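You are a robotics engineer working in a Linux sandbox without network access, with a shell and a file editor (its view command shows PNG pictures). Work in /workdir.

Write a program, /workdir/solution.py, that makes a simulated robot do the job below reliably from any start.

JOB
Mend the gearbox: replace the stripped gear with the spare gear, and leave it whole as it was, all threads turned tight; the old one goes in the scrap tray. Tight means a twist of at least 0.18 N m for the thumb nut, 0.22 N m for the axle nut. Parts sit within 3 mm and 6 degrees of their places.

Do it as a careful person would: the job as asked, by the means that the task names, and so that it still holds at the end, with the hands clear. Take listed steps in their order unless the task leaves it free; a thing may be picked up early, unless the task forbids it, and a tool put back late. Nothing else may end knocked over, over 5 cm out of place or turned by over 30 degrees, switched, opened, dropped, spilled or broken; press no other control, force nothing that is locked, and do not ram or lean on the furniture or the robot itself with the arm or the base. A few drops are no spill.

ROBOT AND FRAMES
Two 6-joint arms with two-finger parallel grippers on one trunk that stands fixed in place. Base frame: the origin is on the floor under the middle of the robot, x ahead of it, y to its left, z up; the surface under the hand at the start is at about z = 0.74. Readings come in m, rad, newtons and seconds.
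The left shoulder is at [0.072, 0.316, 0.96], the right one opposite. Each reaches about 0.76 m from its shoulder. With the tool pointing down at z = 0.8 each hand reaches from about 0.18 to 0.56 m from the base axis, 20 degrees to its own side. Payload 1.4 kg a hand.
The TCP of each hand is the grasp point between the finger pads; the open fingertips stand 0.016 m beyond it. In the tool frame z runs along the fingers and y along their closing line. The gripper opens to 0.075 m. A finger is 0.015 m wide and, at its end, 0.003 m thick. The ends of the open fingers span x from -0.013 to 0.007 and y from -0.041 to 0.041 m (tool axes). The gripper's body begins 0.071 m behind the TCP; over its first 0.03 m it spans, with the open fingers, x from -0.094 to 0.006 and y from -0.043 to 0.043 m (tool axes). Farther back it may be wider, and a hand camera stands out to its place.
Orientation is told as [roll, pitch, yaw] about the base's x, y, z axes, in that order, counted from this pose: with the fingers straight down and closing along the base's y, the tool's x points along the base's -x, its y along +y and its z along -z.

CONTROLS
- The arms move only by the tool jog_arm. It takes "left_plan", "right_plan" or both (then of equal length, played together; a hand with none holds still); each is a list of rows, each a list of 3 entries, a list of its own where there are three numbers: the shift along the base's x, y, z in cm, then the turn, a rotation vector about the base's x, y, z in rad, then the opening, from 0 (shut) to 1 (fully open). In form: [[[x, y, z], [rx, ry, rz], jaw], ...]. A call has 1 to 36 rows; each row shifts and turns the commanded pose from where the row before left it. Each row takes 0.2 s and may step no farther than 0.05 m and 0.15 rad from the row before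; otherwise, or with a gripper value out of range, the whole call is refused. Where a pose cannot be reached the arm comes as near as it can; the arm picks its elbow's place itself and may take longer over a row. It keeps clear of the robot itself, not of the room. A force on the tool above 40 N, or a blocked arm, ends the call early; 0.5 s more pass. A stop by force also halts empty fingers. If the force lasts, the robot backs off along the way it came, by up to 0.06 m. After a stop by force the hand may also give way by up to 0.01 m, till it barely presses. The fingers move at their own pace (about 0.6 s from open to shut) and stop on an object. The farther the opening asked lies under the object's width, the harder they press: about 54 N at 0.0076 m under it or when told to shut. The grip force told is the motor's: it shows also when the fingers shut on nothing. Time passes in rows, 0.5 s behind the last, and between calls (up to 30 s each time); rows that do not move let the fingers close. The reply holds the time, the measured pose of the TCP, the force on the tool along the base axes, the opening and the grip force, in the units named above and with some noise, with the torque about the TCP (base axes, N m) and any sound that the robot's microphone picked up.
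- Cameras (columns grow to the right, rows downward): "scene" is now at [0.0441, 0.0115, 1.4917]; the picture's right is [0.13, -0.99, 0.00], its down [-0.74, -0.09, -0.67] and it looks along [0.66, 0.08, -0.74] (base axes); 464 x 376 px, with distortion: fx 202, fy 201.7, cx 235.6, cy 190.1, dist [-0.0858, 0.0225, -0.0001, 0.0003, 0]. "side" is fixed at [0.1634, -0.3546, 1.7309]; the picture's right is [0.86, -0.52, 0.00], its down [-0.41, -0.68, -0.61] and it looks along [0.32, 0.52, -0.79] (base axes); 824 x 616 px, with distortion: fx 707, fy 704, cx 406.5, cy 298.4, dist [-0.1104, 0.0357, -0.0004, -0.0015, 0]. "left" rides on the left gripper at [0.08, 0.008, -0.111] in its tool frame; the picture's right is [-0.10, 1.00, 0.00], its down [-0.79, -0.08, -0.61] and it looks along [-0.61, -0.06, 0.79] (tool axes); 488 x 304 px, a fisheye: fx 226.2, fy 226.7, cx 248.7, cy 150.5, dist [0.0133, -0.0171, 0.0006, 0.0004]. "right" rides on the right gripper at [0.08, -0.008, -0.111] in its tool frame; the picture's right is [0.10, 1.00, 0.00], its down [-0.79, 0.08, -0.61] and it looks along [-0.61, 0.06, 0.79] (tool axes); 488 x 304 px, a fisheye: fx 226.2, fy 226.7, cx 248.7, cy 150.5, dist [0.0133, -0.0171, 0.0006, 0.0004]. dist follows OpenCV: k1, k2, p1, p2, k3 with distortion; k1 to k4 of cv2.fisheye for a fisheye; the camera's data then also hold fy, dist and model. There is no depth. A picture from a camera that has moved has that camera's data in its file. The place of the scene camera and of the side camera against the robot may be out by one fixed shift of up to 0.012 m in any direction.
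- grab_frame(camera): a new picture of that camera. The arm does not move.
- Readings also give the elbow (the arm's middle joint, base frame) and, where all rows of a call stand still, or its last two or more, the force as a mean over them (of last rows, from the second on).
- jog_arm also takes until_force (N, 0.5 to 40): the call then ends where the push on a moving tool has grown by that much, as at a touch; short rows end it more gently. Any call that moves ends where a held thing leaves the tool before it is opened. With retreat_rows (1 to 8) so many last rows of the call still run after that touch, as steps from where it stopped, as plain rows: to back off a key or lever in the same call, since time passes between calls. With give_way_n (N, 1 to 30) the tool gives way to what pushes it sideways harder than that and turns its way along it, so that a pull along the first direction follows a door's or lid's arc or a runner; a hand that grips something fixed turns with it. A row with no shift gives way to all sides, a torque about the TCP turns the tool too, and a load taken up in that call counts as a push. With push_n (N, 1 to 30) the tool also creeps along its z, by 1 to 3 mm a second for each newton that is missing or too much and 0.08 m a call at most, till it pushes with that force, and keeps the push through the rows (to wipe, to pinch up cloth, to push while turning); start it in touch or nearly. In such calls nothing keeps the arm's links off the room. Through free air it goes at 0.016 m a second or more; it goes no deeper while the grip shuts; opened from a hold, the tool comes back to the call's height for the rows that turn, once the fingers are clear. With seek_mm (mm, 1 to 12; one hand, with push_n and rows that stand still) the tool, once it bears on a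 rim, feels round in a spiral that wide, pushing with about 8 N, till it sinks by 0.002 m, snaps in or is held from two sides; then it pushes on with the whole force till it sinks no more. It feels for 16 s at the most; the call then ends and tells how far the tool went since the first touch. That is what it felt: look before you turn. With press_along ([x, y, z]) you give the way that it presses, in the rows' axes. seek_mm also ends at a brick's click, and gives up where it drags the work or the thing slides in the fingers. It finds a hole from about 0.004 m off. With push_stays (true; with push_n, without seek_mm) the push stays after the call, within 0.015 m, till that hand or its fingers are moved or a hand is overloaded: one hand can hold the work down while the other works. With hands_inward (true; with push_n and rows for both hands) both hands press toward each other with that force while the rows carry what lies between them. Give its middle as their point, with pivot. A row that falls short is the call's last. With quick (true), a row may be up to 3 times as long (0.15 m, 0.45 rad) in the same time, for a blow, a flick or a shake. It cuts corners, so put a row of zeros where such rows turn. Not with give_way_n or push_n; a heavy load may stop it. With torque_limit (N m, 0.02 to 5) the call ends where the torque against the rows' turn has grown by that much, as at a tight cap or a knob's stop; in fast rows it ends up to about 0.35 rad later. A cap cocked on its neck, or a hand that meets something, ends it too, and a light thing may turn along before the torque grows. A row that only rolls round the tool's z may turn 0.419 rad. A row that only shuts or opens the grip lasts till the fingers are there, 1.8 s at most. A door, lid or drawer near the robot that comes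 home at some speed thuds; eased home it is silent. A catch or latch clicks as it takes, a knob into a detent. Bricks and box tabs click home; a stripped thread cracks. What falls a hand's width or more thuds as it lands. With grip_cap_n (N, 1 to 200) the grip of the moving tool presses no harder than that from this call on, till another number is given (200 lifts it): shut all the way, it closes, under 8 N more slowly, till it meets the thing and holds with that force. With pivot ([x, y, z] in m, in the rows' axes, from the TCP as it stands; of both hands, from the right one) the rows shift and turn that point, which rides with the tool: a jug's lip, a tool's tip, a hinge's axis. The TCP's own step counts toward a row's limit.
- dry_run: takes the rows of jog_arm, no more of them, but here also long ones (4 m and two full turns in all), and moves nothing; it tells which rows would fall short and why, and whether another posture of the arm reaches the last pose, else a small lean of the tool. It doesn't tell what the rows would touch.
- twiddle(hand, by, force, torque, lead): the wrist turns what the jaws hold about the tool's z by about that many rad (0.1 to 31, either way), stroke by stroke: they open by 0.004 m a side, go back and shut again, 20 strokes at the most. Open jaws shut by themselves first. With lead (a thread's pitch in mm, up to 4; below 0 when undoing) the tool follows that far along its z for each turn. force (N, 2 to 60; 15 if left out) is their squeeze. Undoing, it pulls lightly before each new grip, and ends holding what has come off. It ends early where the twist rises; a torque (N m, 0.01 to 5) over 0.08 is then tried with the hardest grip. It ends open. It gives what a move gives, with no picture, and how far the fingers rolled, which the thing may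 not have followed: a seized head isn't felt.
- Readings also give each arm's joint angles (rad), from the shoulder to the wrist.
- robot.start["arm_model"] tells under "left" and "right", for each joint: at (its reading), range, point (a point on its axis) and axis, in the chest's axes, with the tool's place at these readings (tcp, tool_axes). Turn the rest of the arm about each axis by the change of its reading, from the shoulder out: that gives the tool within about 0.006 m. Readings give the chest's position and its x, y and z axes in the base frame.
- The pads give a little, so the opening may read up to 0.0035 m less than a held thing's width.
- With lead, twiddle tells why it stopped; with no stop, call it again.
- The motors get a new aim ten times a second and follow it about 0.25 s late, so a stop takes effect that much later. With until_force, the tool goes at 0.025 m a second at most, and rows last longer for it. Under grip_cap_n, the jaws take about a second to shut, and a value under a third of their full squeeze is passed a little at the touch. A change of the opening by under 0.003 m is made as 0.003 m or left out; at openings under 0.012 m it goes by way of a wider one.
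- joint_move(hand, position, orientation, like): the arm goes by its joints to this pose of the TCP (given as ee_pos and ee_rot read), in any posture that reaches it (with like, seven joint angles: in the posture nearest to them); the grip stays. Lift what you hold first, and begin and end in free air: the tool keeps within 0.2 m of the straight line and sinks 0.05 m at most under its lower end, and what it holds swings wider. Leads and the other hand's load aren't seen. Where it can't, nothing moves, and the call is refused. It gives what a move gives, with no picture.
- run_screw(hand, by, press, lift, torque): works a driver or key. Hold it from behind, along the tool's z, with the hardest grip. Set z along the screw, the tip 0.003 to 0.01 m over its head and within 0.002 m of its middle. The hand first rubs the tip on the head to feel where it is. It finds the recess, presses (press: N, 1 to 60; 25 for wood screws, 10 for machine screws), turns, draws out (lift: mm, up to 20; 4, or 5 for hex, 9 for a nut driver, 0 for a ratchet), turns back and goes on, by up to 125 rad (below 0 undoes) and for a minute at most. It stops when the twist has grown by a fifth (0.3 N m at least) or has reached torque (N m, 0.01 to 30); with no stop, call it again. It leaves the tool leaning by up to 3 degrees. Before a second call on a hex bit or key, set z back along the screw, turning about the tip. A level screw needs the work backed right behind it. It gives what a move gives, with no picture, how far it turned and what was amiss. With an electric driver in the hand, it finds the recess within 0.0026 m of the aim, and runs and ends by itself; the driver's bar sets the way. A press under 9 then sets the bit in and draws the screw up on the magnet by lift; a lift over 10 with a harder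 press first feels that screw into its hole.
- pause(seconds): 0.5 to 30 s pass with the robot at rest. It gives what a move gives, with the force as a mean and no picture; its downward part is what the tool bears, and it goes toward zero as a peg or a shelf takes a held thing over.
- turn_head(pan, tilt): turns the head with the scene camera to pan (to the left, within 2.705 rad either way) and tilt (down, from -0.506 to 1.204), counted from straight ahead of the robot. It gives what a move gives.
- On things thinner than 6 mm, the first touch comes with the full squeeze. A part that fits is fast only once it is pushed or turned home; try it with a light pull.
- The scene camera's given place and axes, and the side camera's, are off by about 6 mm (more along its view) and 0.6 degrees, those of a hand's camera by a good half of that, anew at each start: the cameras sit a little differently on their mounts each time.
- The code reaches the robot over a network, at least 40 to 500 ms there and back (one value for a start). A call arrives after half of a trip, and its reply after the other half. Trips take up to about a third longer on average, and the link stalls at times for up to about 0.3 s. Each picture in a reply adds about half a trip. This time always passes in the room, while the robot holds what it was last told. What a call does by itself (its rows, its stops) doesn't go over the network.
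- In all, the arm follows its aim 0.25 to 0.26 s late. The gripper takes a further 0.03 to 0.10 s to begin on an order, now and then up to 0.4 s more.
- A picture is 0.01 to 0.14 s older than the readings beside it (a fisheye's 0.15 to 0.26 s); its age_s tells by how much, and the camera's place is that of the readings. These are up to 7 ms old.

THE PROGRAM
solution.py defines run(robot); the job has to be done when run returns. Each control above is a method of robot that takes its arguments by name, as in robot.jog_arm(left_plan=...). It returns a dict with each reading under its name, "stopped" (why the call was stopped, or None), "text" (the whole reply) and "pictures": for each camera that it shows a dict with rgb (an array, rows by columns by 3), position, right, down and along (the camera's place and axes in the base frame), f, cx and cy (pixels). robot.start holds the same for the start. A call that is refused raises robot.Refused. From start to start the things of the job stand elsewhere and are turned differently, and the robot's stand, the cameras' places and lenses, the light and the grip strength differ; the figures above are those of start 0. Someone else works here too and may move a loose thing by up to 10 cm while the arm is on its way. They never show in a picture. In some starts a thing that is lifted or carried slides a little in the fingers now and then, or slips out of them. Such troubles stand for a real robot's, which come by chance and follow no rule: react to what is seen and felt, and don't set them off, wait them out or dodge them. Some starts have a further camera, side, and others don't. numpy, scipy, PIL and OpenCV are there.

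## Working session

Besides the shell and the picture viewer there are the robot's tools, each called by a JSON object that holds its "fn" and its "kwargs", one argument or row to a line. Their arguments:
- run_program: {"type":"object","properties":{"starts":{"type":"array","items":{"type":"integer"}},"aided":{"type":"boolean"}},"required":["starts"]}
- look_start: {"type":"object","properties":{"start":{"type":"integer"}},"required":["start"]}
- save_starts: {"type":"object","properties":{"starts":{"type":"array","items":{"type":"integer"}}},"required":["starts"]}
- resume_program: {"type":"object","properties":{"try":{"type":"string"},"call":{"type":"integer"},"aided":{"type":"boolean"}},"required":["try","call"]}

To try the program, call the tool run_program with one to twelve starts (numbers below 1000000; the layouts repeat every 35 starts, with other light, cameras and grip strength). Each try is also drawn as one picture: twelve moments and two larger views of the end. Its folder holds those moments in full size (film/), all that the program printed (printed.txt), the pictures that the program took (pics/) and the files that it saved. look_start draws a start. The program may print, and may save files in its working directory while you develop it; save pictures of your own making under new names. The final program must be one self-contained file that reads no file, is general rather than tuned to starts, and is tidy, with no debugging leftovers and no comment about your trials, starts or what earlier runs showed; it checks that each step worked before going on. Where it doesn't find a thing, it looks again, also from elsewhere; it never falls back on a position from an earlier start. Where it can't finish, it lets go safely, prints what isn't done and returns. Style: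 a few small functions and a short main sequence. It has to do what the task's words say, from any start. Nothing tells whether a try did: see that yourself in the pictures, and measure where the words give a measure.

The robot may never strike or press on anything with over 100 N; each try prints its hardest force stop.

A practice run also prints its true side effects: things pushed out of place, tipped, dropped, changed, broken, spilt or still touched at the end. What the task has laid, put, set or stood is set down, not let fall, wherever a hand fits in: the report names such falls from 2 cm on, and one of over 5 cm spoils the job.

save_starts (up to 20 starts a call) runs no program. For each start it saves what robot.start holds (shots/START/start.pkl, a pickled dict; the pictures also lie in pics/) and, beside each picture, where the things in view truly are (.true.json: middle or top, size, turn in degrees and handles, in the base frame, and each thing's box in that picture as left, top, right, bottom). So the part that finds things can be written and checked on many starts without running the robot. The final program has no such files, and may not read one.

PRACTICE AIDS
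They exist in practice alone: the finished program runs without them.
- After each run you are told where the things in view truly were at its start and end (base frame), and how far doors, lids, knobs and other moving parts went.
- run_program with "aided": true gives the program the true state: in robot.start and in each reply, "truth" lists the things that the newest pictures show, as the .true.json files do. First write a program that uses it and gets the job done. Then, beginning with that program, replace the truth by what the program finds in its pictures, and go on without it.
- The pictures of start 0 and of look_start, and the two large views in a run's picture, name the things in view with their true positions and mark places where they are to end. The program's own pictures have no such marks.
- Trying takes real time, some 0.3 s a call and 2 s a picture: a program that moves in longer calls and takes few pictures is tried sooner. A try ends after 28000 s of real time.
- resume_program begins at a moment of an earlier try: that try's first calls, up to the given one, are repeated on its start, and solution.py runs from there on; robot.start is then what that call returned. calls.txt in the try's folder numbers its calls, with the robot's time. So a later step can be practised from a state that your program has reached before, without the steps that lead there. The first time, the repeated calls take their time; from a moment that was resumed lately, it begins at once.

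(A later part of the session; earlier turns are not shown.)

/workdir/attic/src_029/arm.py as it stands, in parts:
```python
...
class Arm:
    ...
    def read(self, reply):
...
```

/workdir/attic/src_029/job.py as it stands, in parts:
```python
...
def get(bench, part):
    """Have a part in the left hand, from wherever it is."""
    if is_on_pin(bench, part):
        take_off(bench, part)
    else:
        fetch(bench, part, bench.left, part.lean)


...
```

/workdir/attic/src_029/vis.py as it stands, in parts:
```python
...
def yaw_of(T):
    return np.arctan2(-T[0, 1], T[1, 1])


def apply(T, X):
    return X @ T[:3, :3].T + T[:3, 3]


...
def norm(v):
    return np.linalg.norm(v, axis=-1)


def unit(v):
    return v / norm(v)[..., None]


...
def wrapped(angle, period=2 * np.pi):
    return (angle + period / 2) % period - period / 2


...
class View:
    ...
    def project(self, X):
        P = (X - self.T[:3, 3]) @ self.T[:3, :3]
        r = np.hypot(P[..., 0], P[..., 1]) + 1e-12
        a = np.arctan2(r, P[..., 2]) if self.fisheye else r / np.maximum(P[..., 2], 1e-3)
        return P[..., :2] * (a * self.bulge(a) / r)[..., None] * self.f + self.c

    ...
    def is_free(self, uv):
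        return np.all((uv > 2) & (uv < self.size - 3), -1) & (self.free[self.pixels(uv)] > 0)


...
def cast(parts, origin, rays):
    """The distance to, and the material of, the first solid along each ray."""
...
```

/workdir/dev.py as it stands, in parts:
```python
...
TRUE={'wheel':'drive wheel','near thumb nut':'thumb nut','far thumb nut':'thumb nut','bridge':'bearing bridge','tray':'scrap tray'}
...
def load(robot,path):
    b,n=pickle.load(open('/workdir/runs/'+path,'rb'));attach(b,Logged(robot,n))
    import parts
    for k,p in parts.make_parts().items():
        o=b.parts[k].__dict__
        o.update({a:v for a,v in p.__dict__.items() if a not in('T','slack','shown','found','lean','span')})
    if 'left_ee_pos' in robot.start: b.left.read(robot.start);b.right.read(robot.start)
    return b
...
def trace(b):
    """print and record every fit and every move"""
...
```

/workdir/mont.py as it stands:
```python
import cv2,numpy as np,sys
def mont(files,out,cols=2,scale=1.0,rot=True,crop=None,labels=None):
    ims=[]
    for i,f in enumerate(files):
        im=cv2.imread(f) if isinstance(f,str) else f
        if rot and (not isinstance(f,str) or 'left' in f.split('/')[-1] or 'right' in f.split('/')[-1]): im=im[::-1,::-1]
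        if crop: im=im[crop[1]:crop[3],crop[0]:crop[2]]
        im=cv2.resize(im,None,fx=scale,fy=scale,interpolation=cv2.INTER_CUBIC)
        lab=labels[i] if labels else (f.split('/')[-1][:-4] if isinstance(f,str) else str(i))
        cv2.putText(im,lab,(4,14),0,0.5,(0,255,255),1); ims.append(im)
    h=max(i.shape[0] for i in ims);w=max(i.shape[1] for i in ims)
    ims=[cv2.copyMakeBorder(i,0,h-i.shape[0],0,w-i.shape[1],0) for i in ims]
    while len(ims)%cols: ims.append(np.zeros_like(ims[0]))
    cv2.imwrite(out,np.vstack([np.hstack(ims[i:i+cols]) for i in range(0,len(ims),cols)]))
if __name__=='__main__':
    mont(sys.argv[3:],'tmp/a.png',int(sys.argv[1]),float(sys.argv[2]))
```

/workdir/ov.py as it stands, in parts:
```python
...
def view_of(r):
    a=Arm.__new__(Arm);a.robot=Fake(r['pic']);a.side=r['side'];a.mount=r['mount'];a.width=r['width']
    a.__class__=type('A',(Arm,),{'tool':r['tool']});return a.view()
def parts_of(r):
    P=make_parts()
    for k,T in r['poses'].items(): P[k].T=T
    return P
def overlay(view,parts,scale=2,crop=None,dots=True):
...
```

```bash
cd /workdir && cat > tmp/drops.py <<'E'
"""the drop dataset: cases() -> (run, drop record, truth, views)"""
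from fake import *
import dev
def cases(runs='030'):
    for d in sorted(glob.glob(f'/workdir/runs/{runs}*')):
        run=d.split('/')[-1];log,views=load(run);res,scenes=pickle.load(open(d+'/drops.pkl','rb'))
        for r in res:
            nm=dev.TRUE.get(r['name'],r['name'])
            key=lambda t:tuple(t['centre'])
            before={key(t) for k in log if k<r['first'] for t in (log[k][3].get('truth') or []) if t['name']==nm}
            vs=[v for v in views if r['first']<v['n']<=r['last']]
            now=[t for k in log if r['first']<k<=r['last'] for t in (log[k][3].get('truth') or []) if t['name']==nm]
            new=[t for t in now if all(norm(np.array(key(t))-b)>.004 for b in before)]
            t=new[-1] if new else None
            yield run,log,r,t,vs,[s for s in scenes if r['first']<s[0]<=r['last']]
if __name__=='__main__':
    import ov;ims=[];labels=[]
    for run,log,r,t,vs,sc in cases():
        print(run,r['name'],round(r['at']*1e3),t and (((np.array(t['centre'])-r['axle'])*1e3).round().tolist(),t['tilt']),len(vs))
        if t:
            c=np.array(t['centre']);best=None
            for v in vs:
                V=ov.view_of(v);uv=V.project(c);d=norm(c-V.T[:3,3])
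                others=[p for k,p in ov.parts_of(v).items() if p.T is not None and k!=r['name']]
                if V.is_free(uv) and cast(others,V.T[:3,3],unit(c-V.T[:3,3])[None])[0][0]>d-.012 and (best is None or d<best[0]): best=d,V,uv
            if best:
                d,V,uv=best;h=int(226*.06/d);im=cv2.getRectSubPix((255*np.clip(V.rgb[...,::-1]/235,0,1)**.7).astype(np.uint8),(2*h,2*h),tuple(map(float,uv)))
                ims.append(cv2.resize(im,(240,240),interpolation=cv2.INTER_CUBIC));labels.append(f"{run[-2:]} {r['name'][:9]} {t['tilt']}")
    ov.M.mont(ims,'/workdir/tmp/a.png',8,1,labels=labels)
E
cd tmp && python3 drops.py
```

```text
030_start36 axle nut 98 None 7
030_start36 spacer 109 None 7
030_start37 axle nut 83 ([-58.0, 14.0, 9.0], 180) 7
030_start37 spacer 72 None 7
030_start37 near thumb nut 8 None 7
030_start37 far thumb nut 71 None 5
030_start37 bridge 9 None 7
030_start38 axle nut 52 ([-39.0, 13.0, 129.0], 15) 7
030_start38 spacer 6 None 7
030_start38 near thumb nut 36 ([-205.0, -112.0, 7.0], 0) 7
030_start40 axle nut 104 None 7
030_start40 spacer 61 None 7
030_start40 near thumb nut 88 None 7
030_start40 far thumb nut 35 None 7
030_start40 bridge 28 None 7
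030_start42 axle nut 74 ([-107.0, 15.0, 9.0], 0) 7
030_start42 spacer 16 None 7
030_start42 near thumb nut 43 ([-121.0, -114.0, 7.0], 0) 7
030_start43 axle nut 14 None 5
030_start43 spacer 45 ([-17.0, 27.0, 118.0], 93) 7
030_start43 far thumb nut 93 None 7
030_start43 output gear 51 None 7
030_start43 stripped gear 76 None 7
030_start45 axle nut 10 ([-110.0, -219.0, 9.0], 0) 7
030_start45 spacer 53 None 7
030_start45 near thumb nut 8 None 7
030_start45 far thumb nut 61 ([-0.0, 90.0, 7.0], 0) 7
030_start45 bridge 106 ([-59.0, 39.0, 56.0], 63) 7
030_start45 output gear 92 ([-108.0, -213.0, 22.0], 108) 7
030_start45 stripped gear 28 ([-298.0, -237.0, 14.0], 0) 5
030_start46 axle nut 38 None 7
030_start46 near thumb nut 63 ([-56.0, -39.0, 14.0], 90) 7
030_start48 axle nut 27 None 7
030_start48 spacer 82 ([-24.0, 29.0, 34.0], 0) 7
030_start48 wheel 33 ([-240.0, 160.0, 18.0], 180) 7
030_start48 near thumb nut 106 ([-123.0, -116.0, 7.0], 180) 7
030_start48 far thumb nut 98 None 7
030_start48 output gear 32 None 7
030_start48 stripped gear 45 None 7
030_start51 axle nut 50 ([-36.0, 8.0, 131.0], 21) 7
030_start51 near thumb nut 39 ([-20.0, -107.0, 81.0], 0) 7
030_start53 axle nut 81 ([-47.0, -7.0, 129.0], 0) 7
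030_start53 spacer 104 ([-80.0, 80.0, 4.0], 180) 7
030_start53 wheel 98 None 7
030_start53 near thumb nut 69 None 7
030_start53 far thumb nut 33 None 7
030_start53 bridge 27 None 7
030_start53 output gear 108 None 7
030_start53 stripped gear 25 None 7
030_start55 axle nut 62 ([-18.0, 32.0, 128.0], 126) 7
030_start55 spacer 35 ([-33.0, -3.0, 123.0], 170) 7
030_start55 near thumb nut 19 ([-113.0, -93.0, 7.0], 0) 7
030_start55 far thumb nut 8 None 7
030_start55 output gear 52 ([-83.0, 261.0, 39.0], 0) 7
030_start55 stripped gear 26 None 7
```

View /workdir/tmp/a.png

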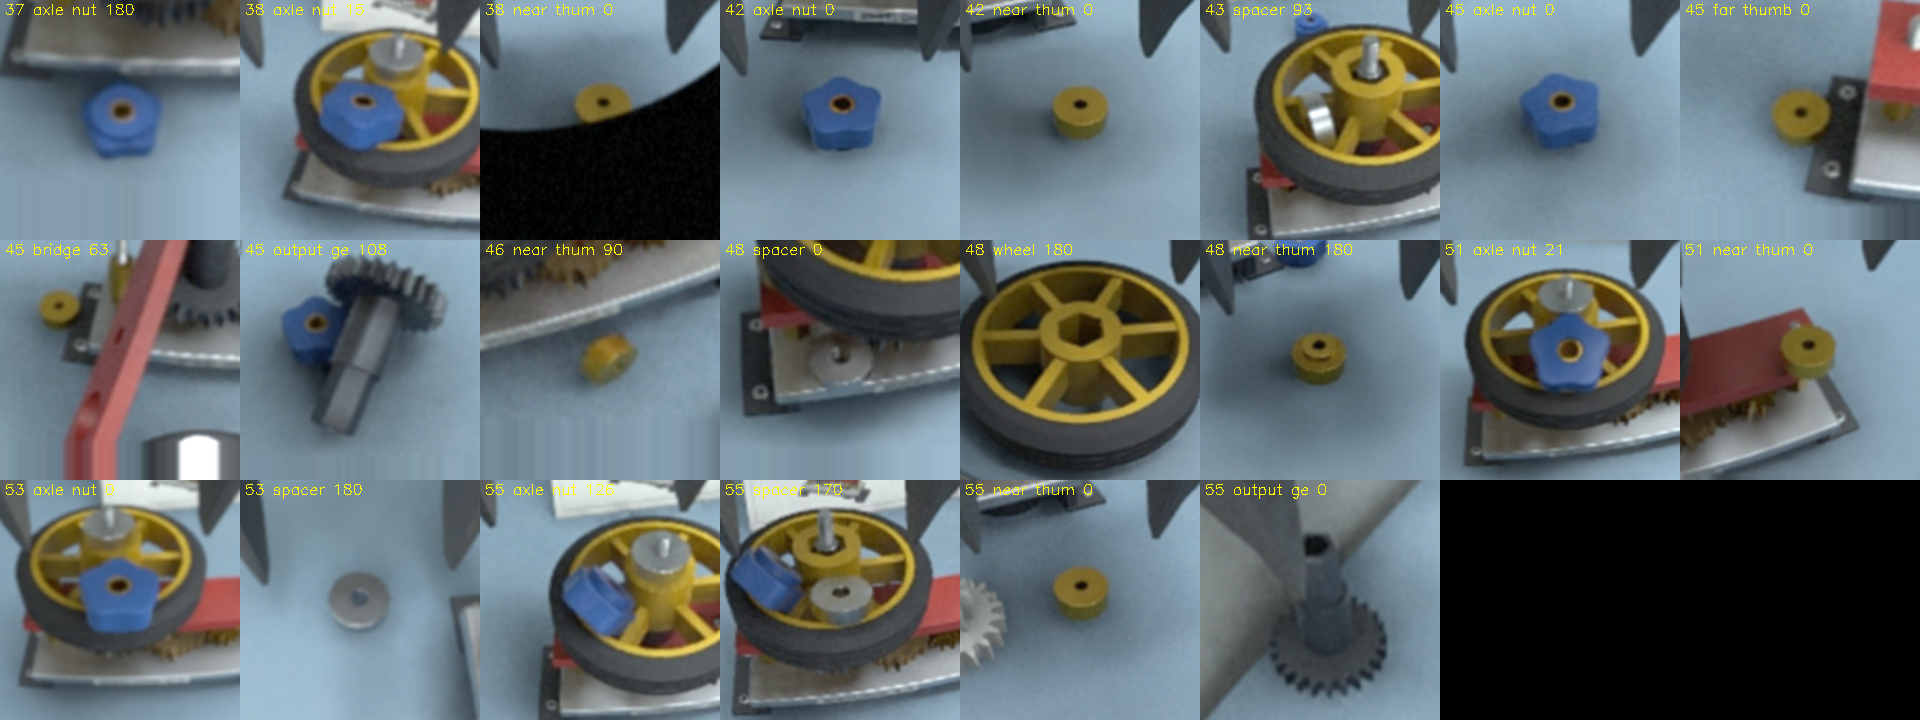

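```bash
cd /workdir/tmp && python3 - <<'E'
from fake import *
log,views=load('030_start40');res,_=pickle.load(open('/workdir/runs/030_start40/drops.pkl','rb'))
for r in res[:2]:
  print(r['name'],r['first'],r['last'])
  for k in range(r['first']-4,r['last']+1):
    print(k,log[k][1],log[k][3].get('left_width'),[(t['centre'],t['tilt']) for t in (log[k][3].get('truth') or []) if t['name']==r['name']],[l for l in log[k][3]['text'].split('\n') if 'heard' in l])
E
```

```text
axle nut 100 123
96 jog_arm 0.0372 [([0.457, 0.35, 0.913], 0)] []
97 jog_arm 0.0372 [([0.456, 0.35, 0.913], 0)] []
98 jog_arm 0.0372 [([0.456, 0.35, 0.924], 1)] []
99 jog_arm 0.0 [] ['heard: thud']
100 jog_arm 0.0 [] []
101 jog_arm 0.0748 [] []
102 jog_arm 0.0748 [] []
103 joint_move 0.0748 [] []
104 grab_frame None [] []
105 jog_arm 0.0748 [] []
106 joint_move 0.0748 [] []
107 grab_frame None [] []
108 jog_arm 0.0748 [] []
109 joint_move 0.0748 [] []
110 grab_frame None [] []
111 jog_arm 0.0748 [] []
112 joint_move 0.0748 [] []
113 grab_frame None [] []
114 jog_arm 0.0748 [] []
115 joint_move 0.0748 [] []
116 grab_frame None [] []
117 grab_frame None [] []
118 jog_arm 0.0748 [] []
119 joint_move 0.0748 [] []
120 grab_frame None [] []
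121 jog_arm 0.0748 [] []
122 joint_move 0.0748 [] []
123 grab_frame None [] []
spacer 132 158
128 jog_arm 0.0496 [] []
129 jog_arm 0.028 [] []
130 jog_arm 0.028 [] []
131 jog_arm 0.028 [] []
132 jog_arm 0.0 [] ['heard: thud, thud, thud']
133 jog_arm 0.0752 [] []
134 jog_arm 0.0752 [] []
135 jog_arm 0.0752 [] []
136 joint_move 0.0752 [] []
137 grab_frame None [] []
138 jog_arm 0.0752 [] []
139 jog_arm 0.0752 [] []
140 joint_move 0.0752 [] []
141 grab_frame None [] []
142 jog_arm 0.0752 [] []
143 joint_move 0.0752 [] []
144 grab_frame None [] []
145 jog_arm 0.0752 [] []
146 joint_move 0.0752 [] []
147 grab_frame None [] []
148 jog_arm 0.0752 [] []
149 joint_move 0.0752 [] []
150 grab_frame None [] []
151 grab_frame None [] []
152 jog_arm 0.0752 [] []
153 jog_arm 0.0752 [] []
154 joint_move 0.0752 [] []
155 grab_frame None [] []
156 jog_arm 0.0752 [] []
157 joint_move 0.0752 [] []
158 grab_frame None [] []
```

```bash
cd /workdir/tmp && sed -i "s/before={key(t) for k in log if k<r\['first'\] for/before={key(t) for k in log if k<r['first']-3 for/" drops.py && cat > d2.py <<'E'
from drops import *
import ov;ims=[];labels=[]
for run,log,r,t,vs,sc in cases():
    if t is None and r['name'] in('axle nut','spacer','near thumb nut','far thumb nut'):
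        ims.append(ov.overlay(ov.view_of(vs[0]),[],1,None,False));labels.append(f"{run[-2:]} {r['name']} {r['at']*1e3:.0f}")
    elif r['name'] in('axle nut','spacer','near thumb nut','far thumb nut'): print(run,r['name'],round(r['at']*1e3),(((np.array(t['centre'])-r['axle'])*1e3).round().tolist(),t['tilt']))
ov.M.mont(ims,'/workdir/tmp/a.png',4,1,labels=labels)
E
python3 d2.py
```

```text
030_start37 axle nut 83 ([-58.0, 14.0, 9.0], 180)
030_start38 axle nut 52 ([-39.0, 13.0, 129.0], 15)
030_start38 near thumb nut 36 ([-205.0, -112.0, 7.0], 0)
030_start42 axle nut 74 ([-107.0, 15.0, 9.0], 0)
030_start42 spacer 16 ([-32.0, -2.0, 117.0], 92)
030_start42 near thumb nut 43 ([-121.0, -114.0, 7.0], 0)
030_start43 axle nut 14 ([205.0, 6.0, 9.0], 180)
030_start43 spacer 45 ([-17.0, 27.0, 118.0], 93)
030_start45 axle nut 10 ([-110.0, -219.0, 9.0], 0)
030_start45 spacer 53 ([-30.0, -21.0, 123.0], 11)
030_start45 far thumb nut 61 ([-0.0, 90.0, 7.0], 0)
030_start46 axle nut 38 ([-30.0, 10.0, 132.0], 53)
030_start46 near thumb nut 63 ([-56.0, -39.0, 14.0], 90)
030_start48 axle nut 27 ([-28.0, -162.0, 9.0], 0)
030_start48 spacer 82 ([-24.0, 29.0, 34.0], 0)
030_start48 near thumb nut 106 ([-123.0, -116.0, 7.0], 180)
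030_start51 axle nut 50 ([-36.0, 8.0, 131.0], 21)
030_start51 near thumb nut 39 ([-20.0, -107.0, 81.0], 0)
030_start53 axle nut 81 ([-47.0, -7.0, 129.0], 0)
030_start53 spacer 104 ([-80.0, 80.0, 4.0], 180)
030_start55 axle nut 62 ([-18.0, 32.0, 128.0], 126)
030_start55 spacer 35 ([-33.0, -3.0, 123.0], 170)
030_start55 near thumb nut 19 ([-113.0, -93.0, 7.0], 0)
```

View /workdir/tmp/a.png

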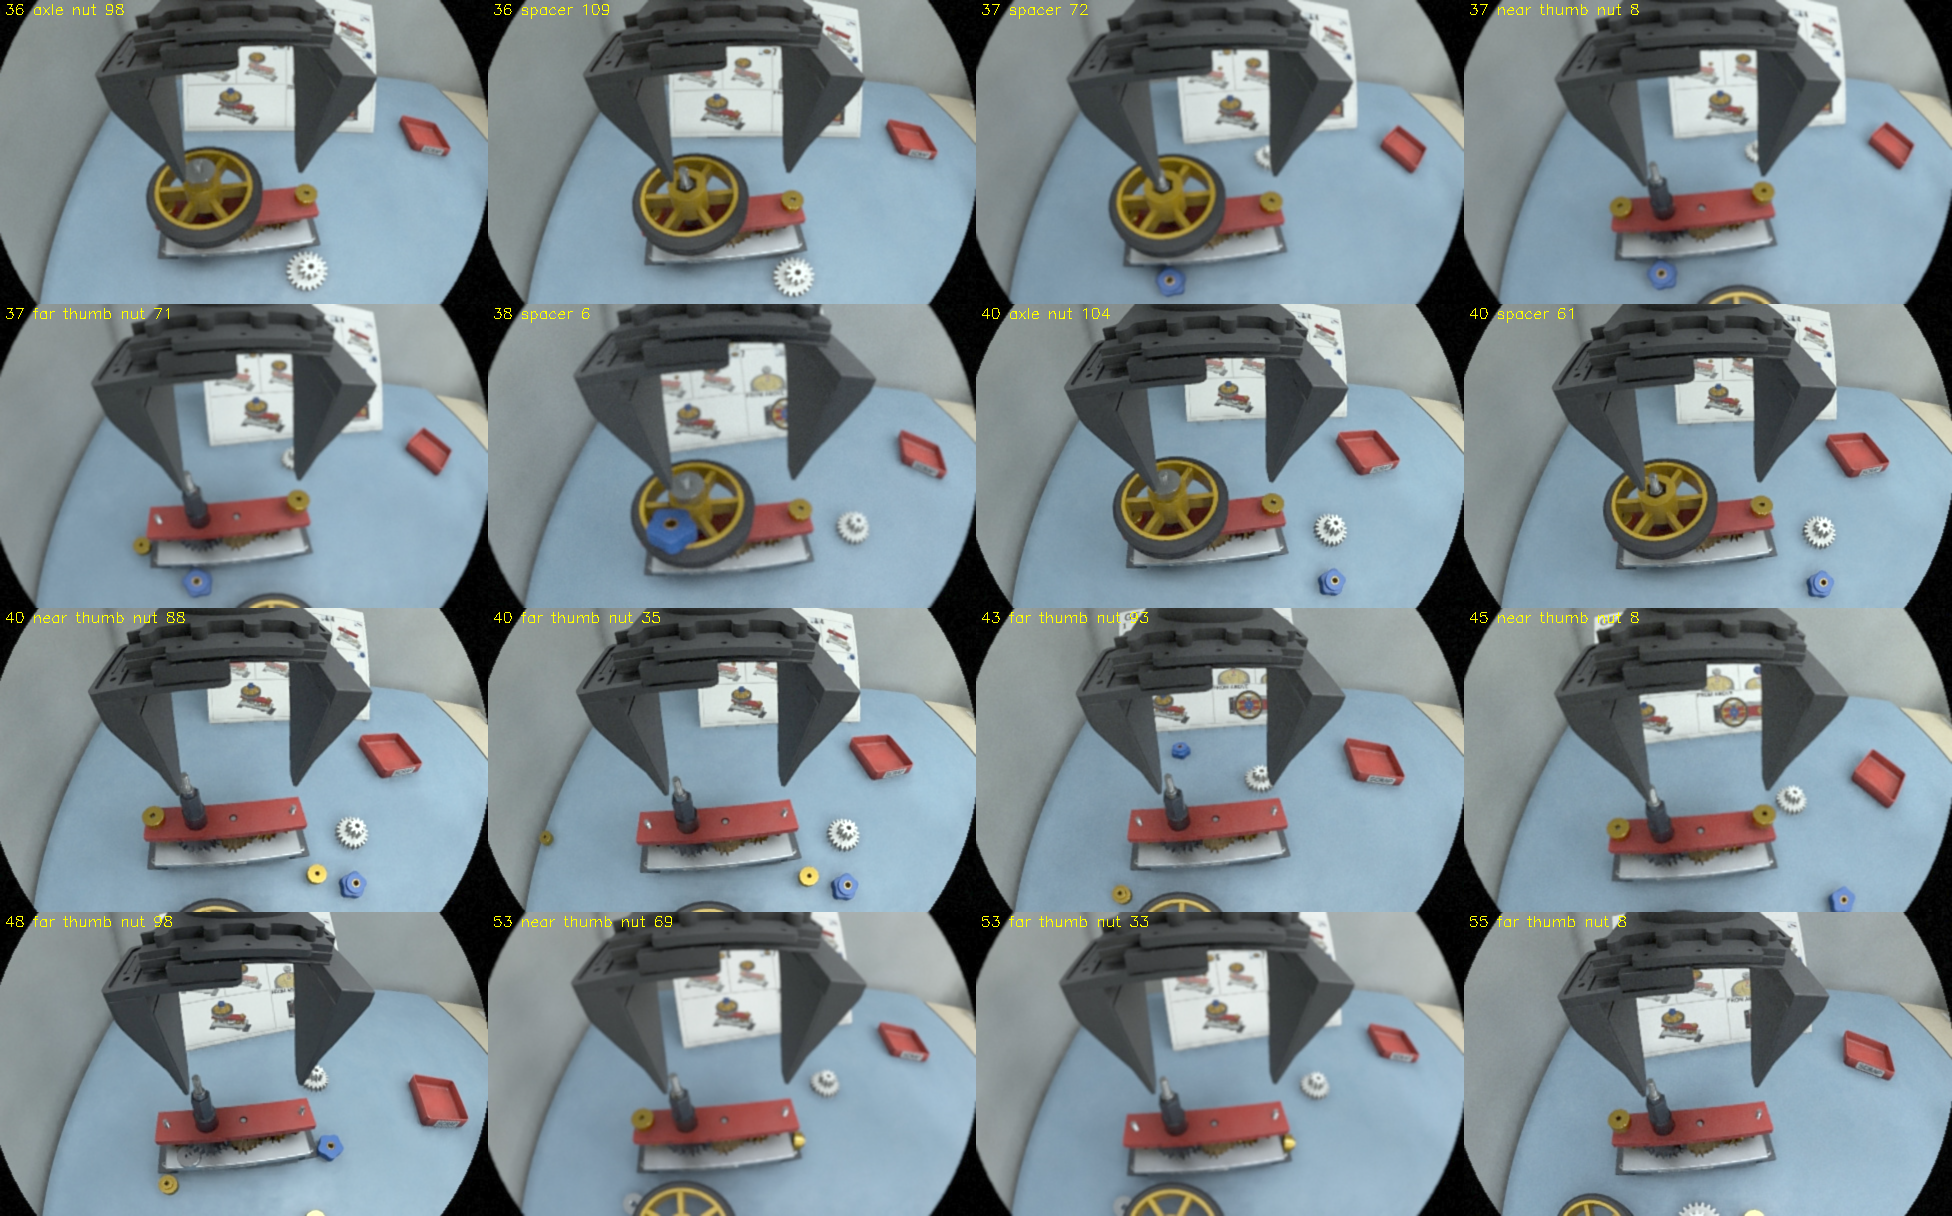

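```bash
cd /workdir
cd tmp && cat > hex.py <<'E'
from fake import *
import ov,re,os
ims=[];lab=[]
for d in sorted(glob.glob('/workdir/runs/029*')+glob.glob('/workdir/runs/028*')):
    run=d.split('/')[-1];f=d+'/trace.txt' if os.path.exists(d+'/trace.txt') else d+'/printed.txt';L=open(f).read().split('\n')
    ks=[i for i,l in enumerate(L) if l.startswith('>> put_on wheel')]
    if not ks: continue
    log,views=load(run);n=int([l for l in L[ks[0]:] if ' fit l' in l][0].split()[0])
    tr=lambda n:[t['yaw'] for k in range(n-3,n+3) for t in (log[k][3].get('truth') or []) if t['name']=='output gear']
    k0=[i for i,l in enumerate(L) if l.startswith('>> put_on output')][0];n0=int([l for l in L[k0:] if ' fit l' in l][0].split()[0])
    errs=[]
    for v in views:
        if n0<=v['n']<=n+4 and tr(v['n']) and v['poses']['output gear'] is not None: errs.append((v['n'],round(wrapped(np.degrees(yaw_of(v['poses']['output gear']))-tr(v['n'])[-1]-90,60))))
    print(run,[e for i,e in enumerate(errs) if i==0 or abs(e[1]-errs[i-1][1])>4 or i==len(errs)-1])
    v=[v for v in views if v['n']==n][0];V=ov.view_of(v);P=ov.parts_of(v);uv=V.project(apply(P['output gear'].T,np.array([0,0,.07])))
    ims.append(ov.overlay(V,[p for p in P.values() if p.T is not None],4,(uv[0]-40,uv[1]-45,uv[0]+40,uv[1]+45)));lab.append(run[4:])
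ov.M.mont(ims,'/workdir/tmp/a.png',5,1,labels=lab)
E
python3 hex.py
```

```text
028_start35 [(568, -1), (895, 0)]
028_start39 [(676, 1), (816, -27), (841, 1), (869, -5), (876, 0), (1453, 0)]
028_start60 [(464, -15), (467, 0), (545, 11), (555, 16), (766, 0)]
028_start73 [(445, 15), (449, 0), (918, 2)]
028_start84 [(462, 1), (970, 2)]
029_start105 [(500, -14), (503, 1), (845, 1)]
029_start73 [(572, 15), (576, 0), (893, 10), (901, 2)]
029_start74 [(487, 0), (814, 13)]
029_start96 [(664, -29), (668, 15), (672, 1), (1175, 2)]
```

View /workdir/tmp/a.png

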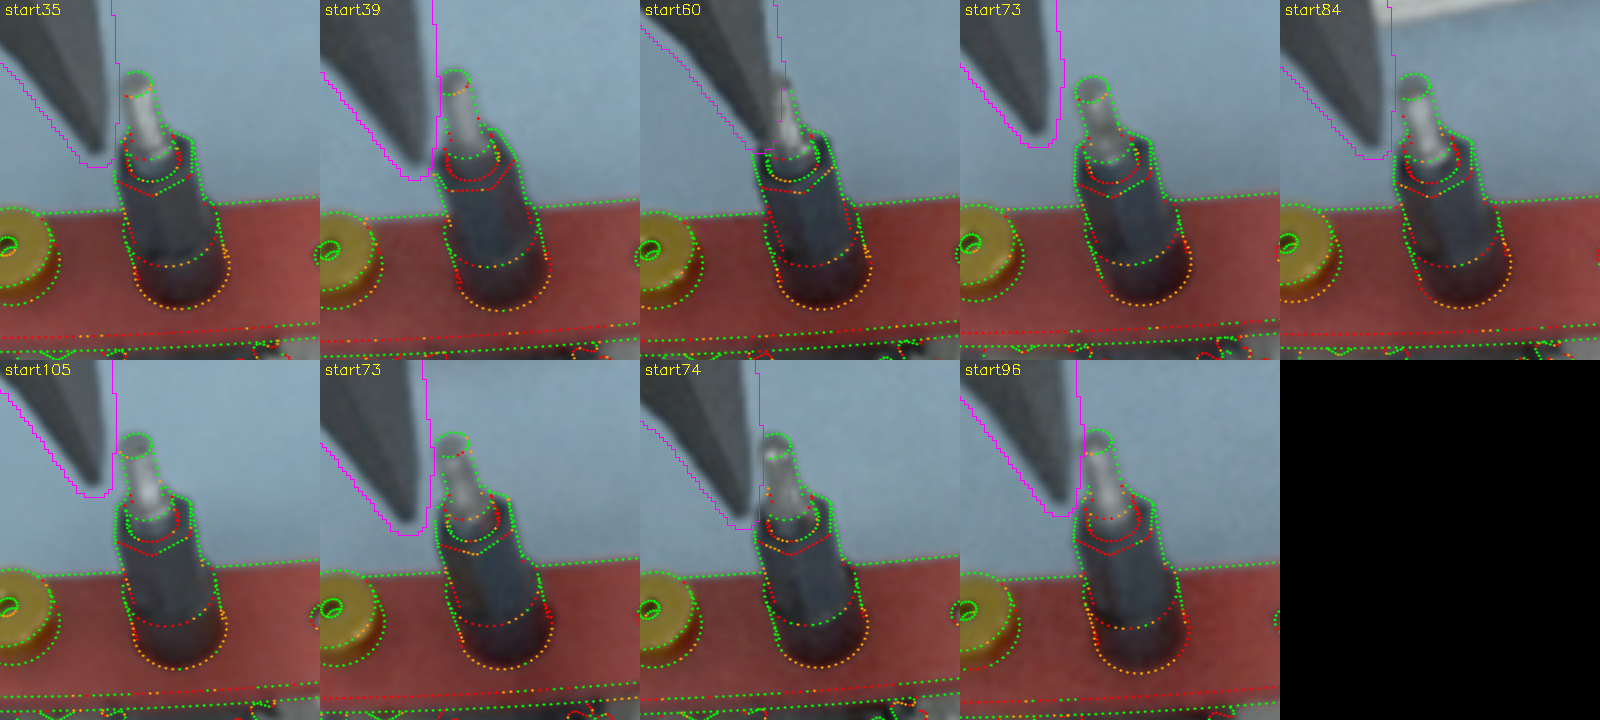

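```bash
cd /workdir && wc -l src/*.py && ls
```

```text
  240 src/arm.py
  205 src/bench.py
  631 src/job.py
   81 src/parts.py
  406 src/vis.py
 1563 total
__pycache__
attic
build.py
dev.py
list.txt
mont.py
mounts.pkl
old
old2
ov.py
pics
rows.py
runs
seg.sh
shots
solution.py
src
start0
summ.py
tmp
tools_list.py
tools_list2.py
```

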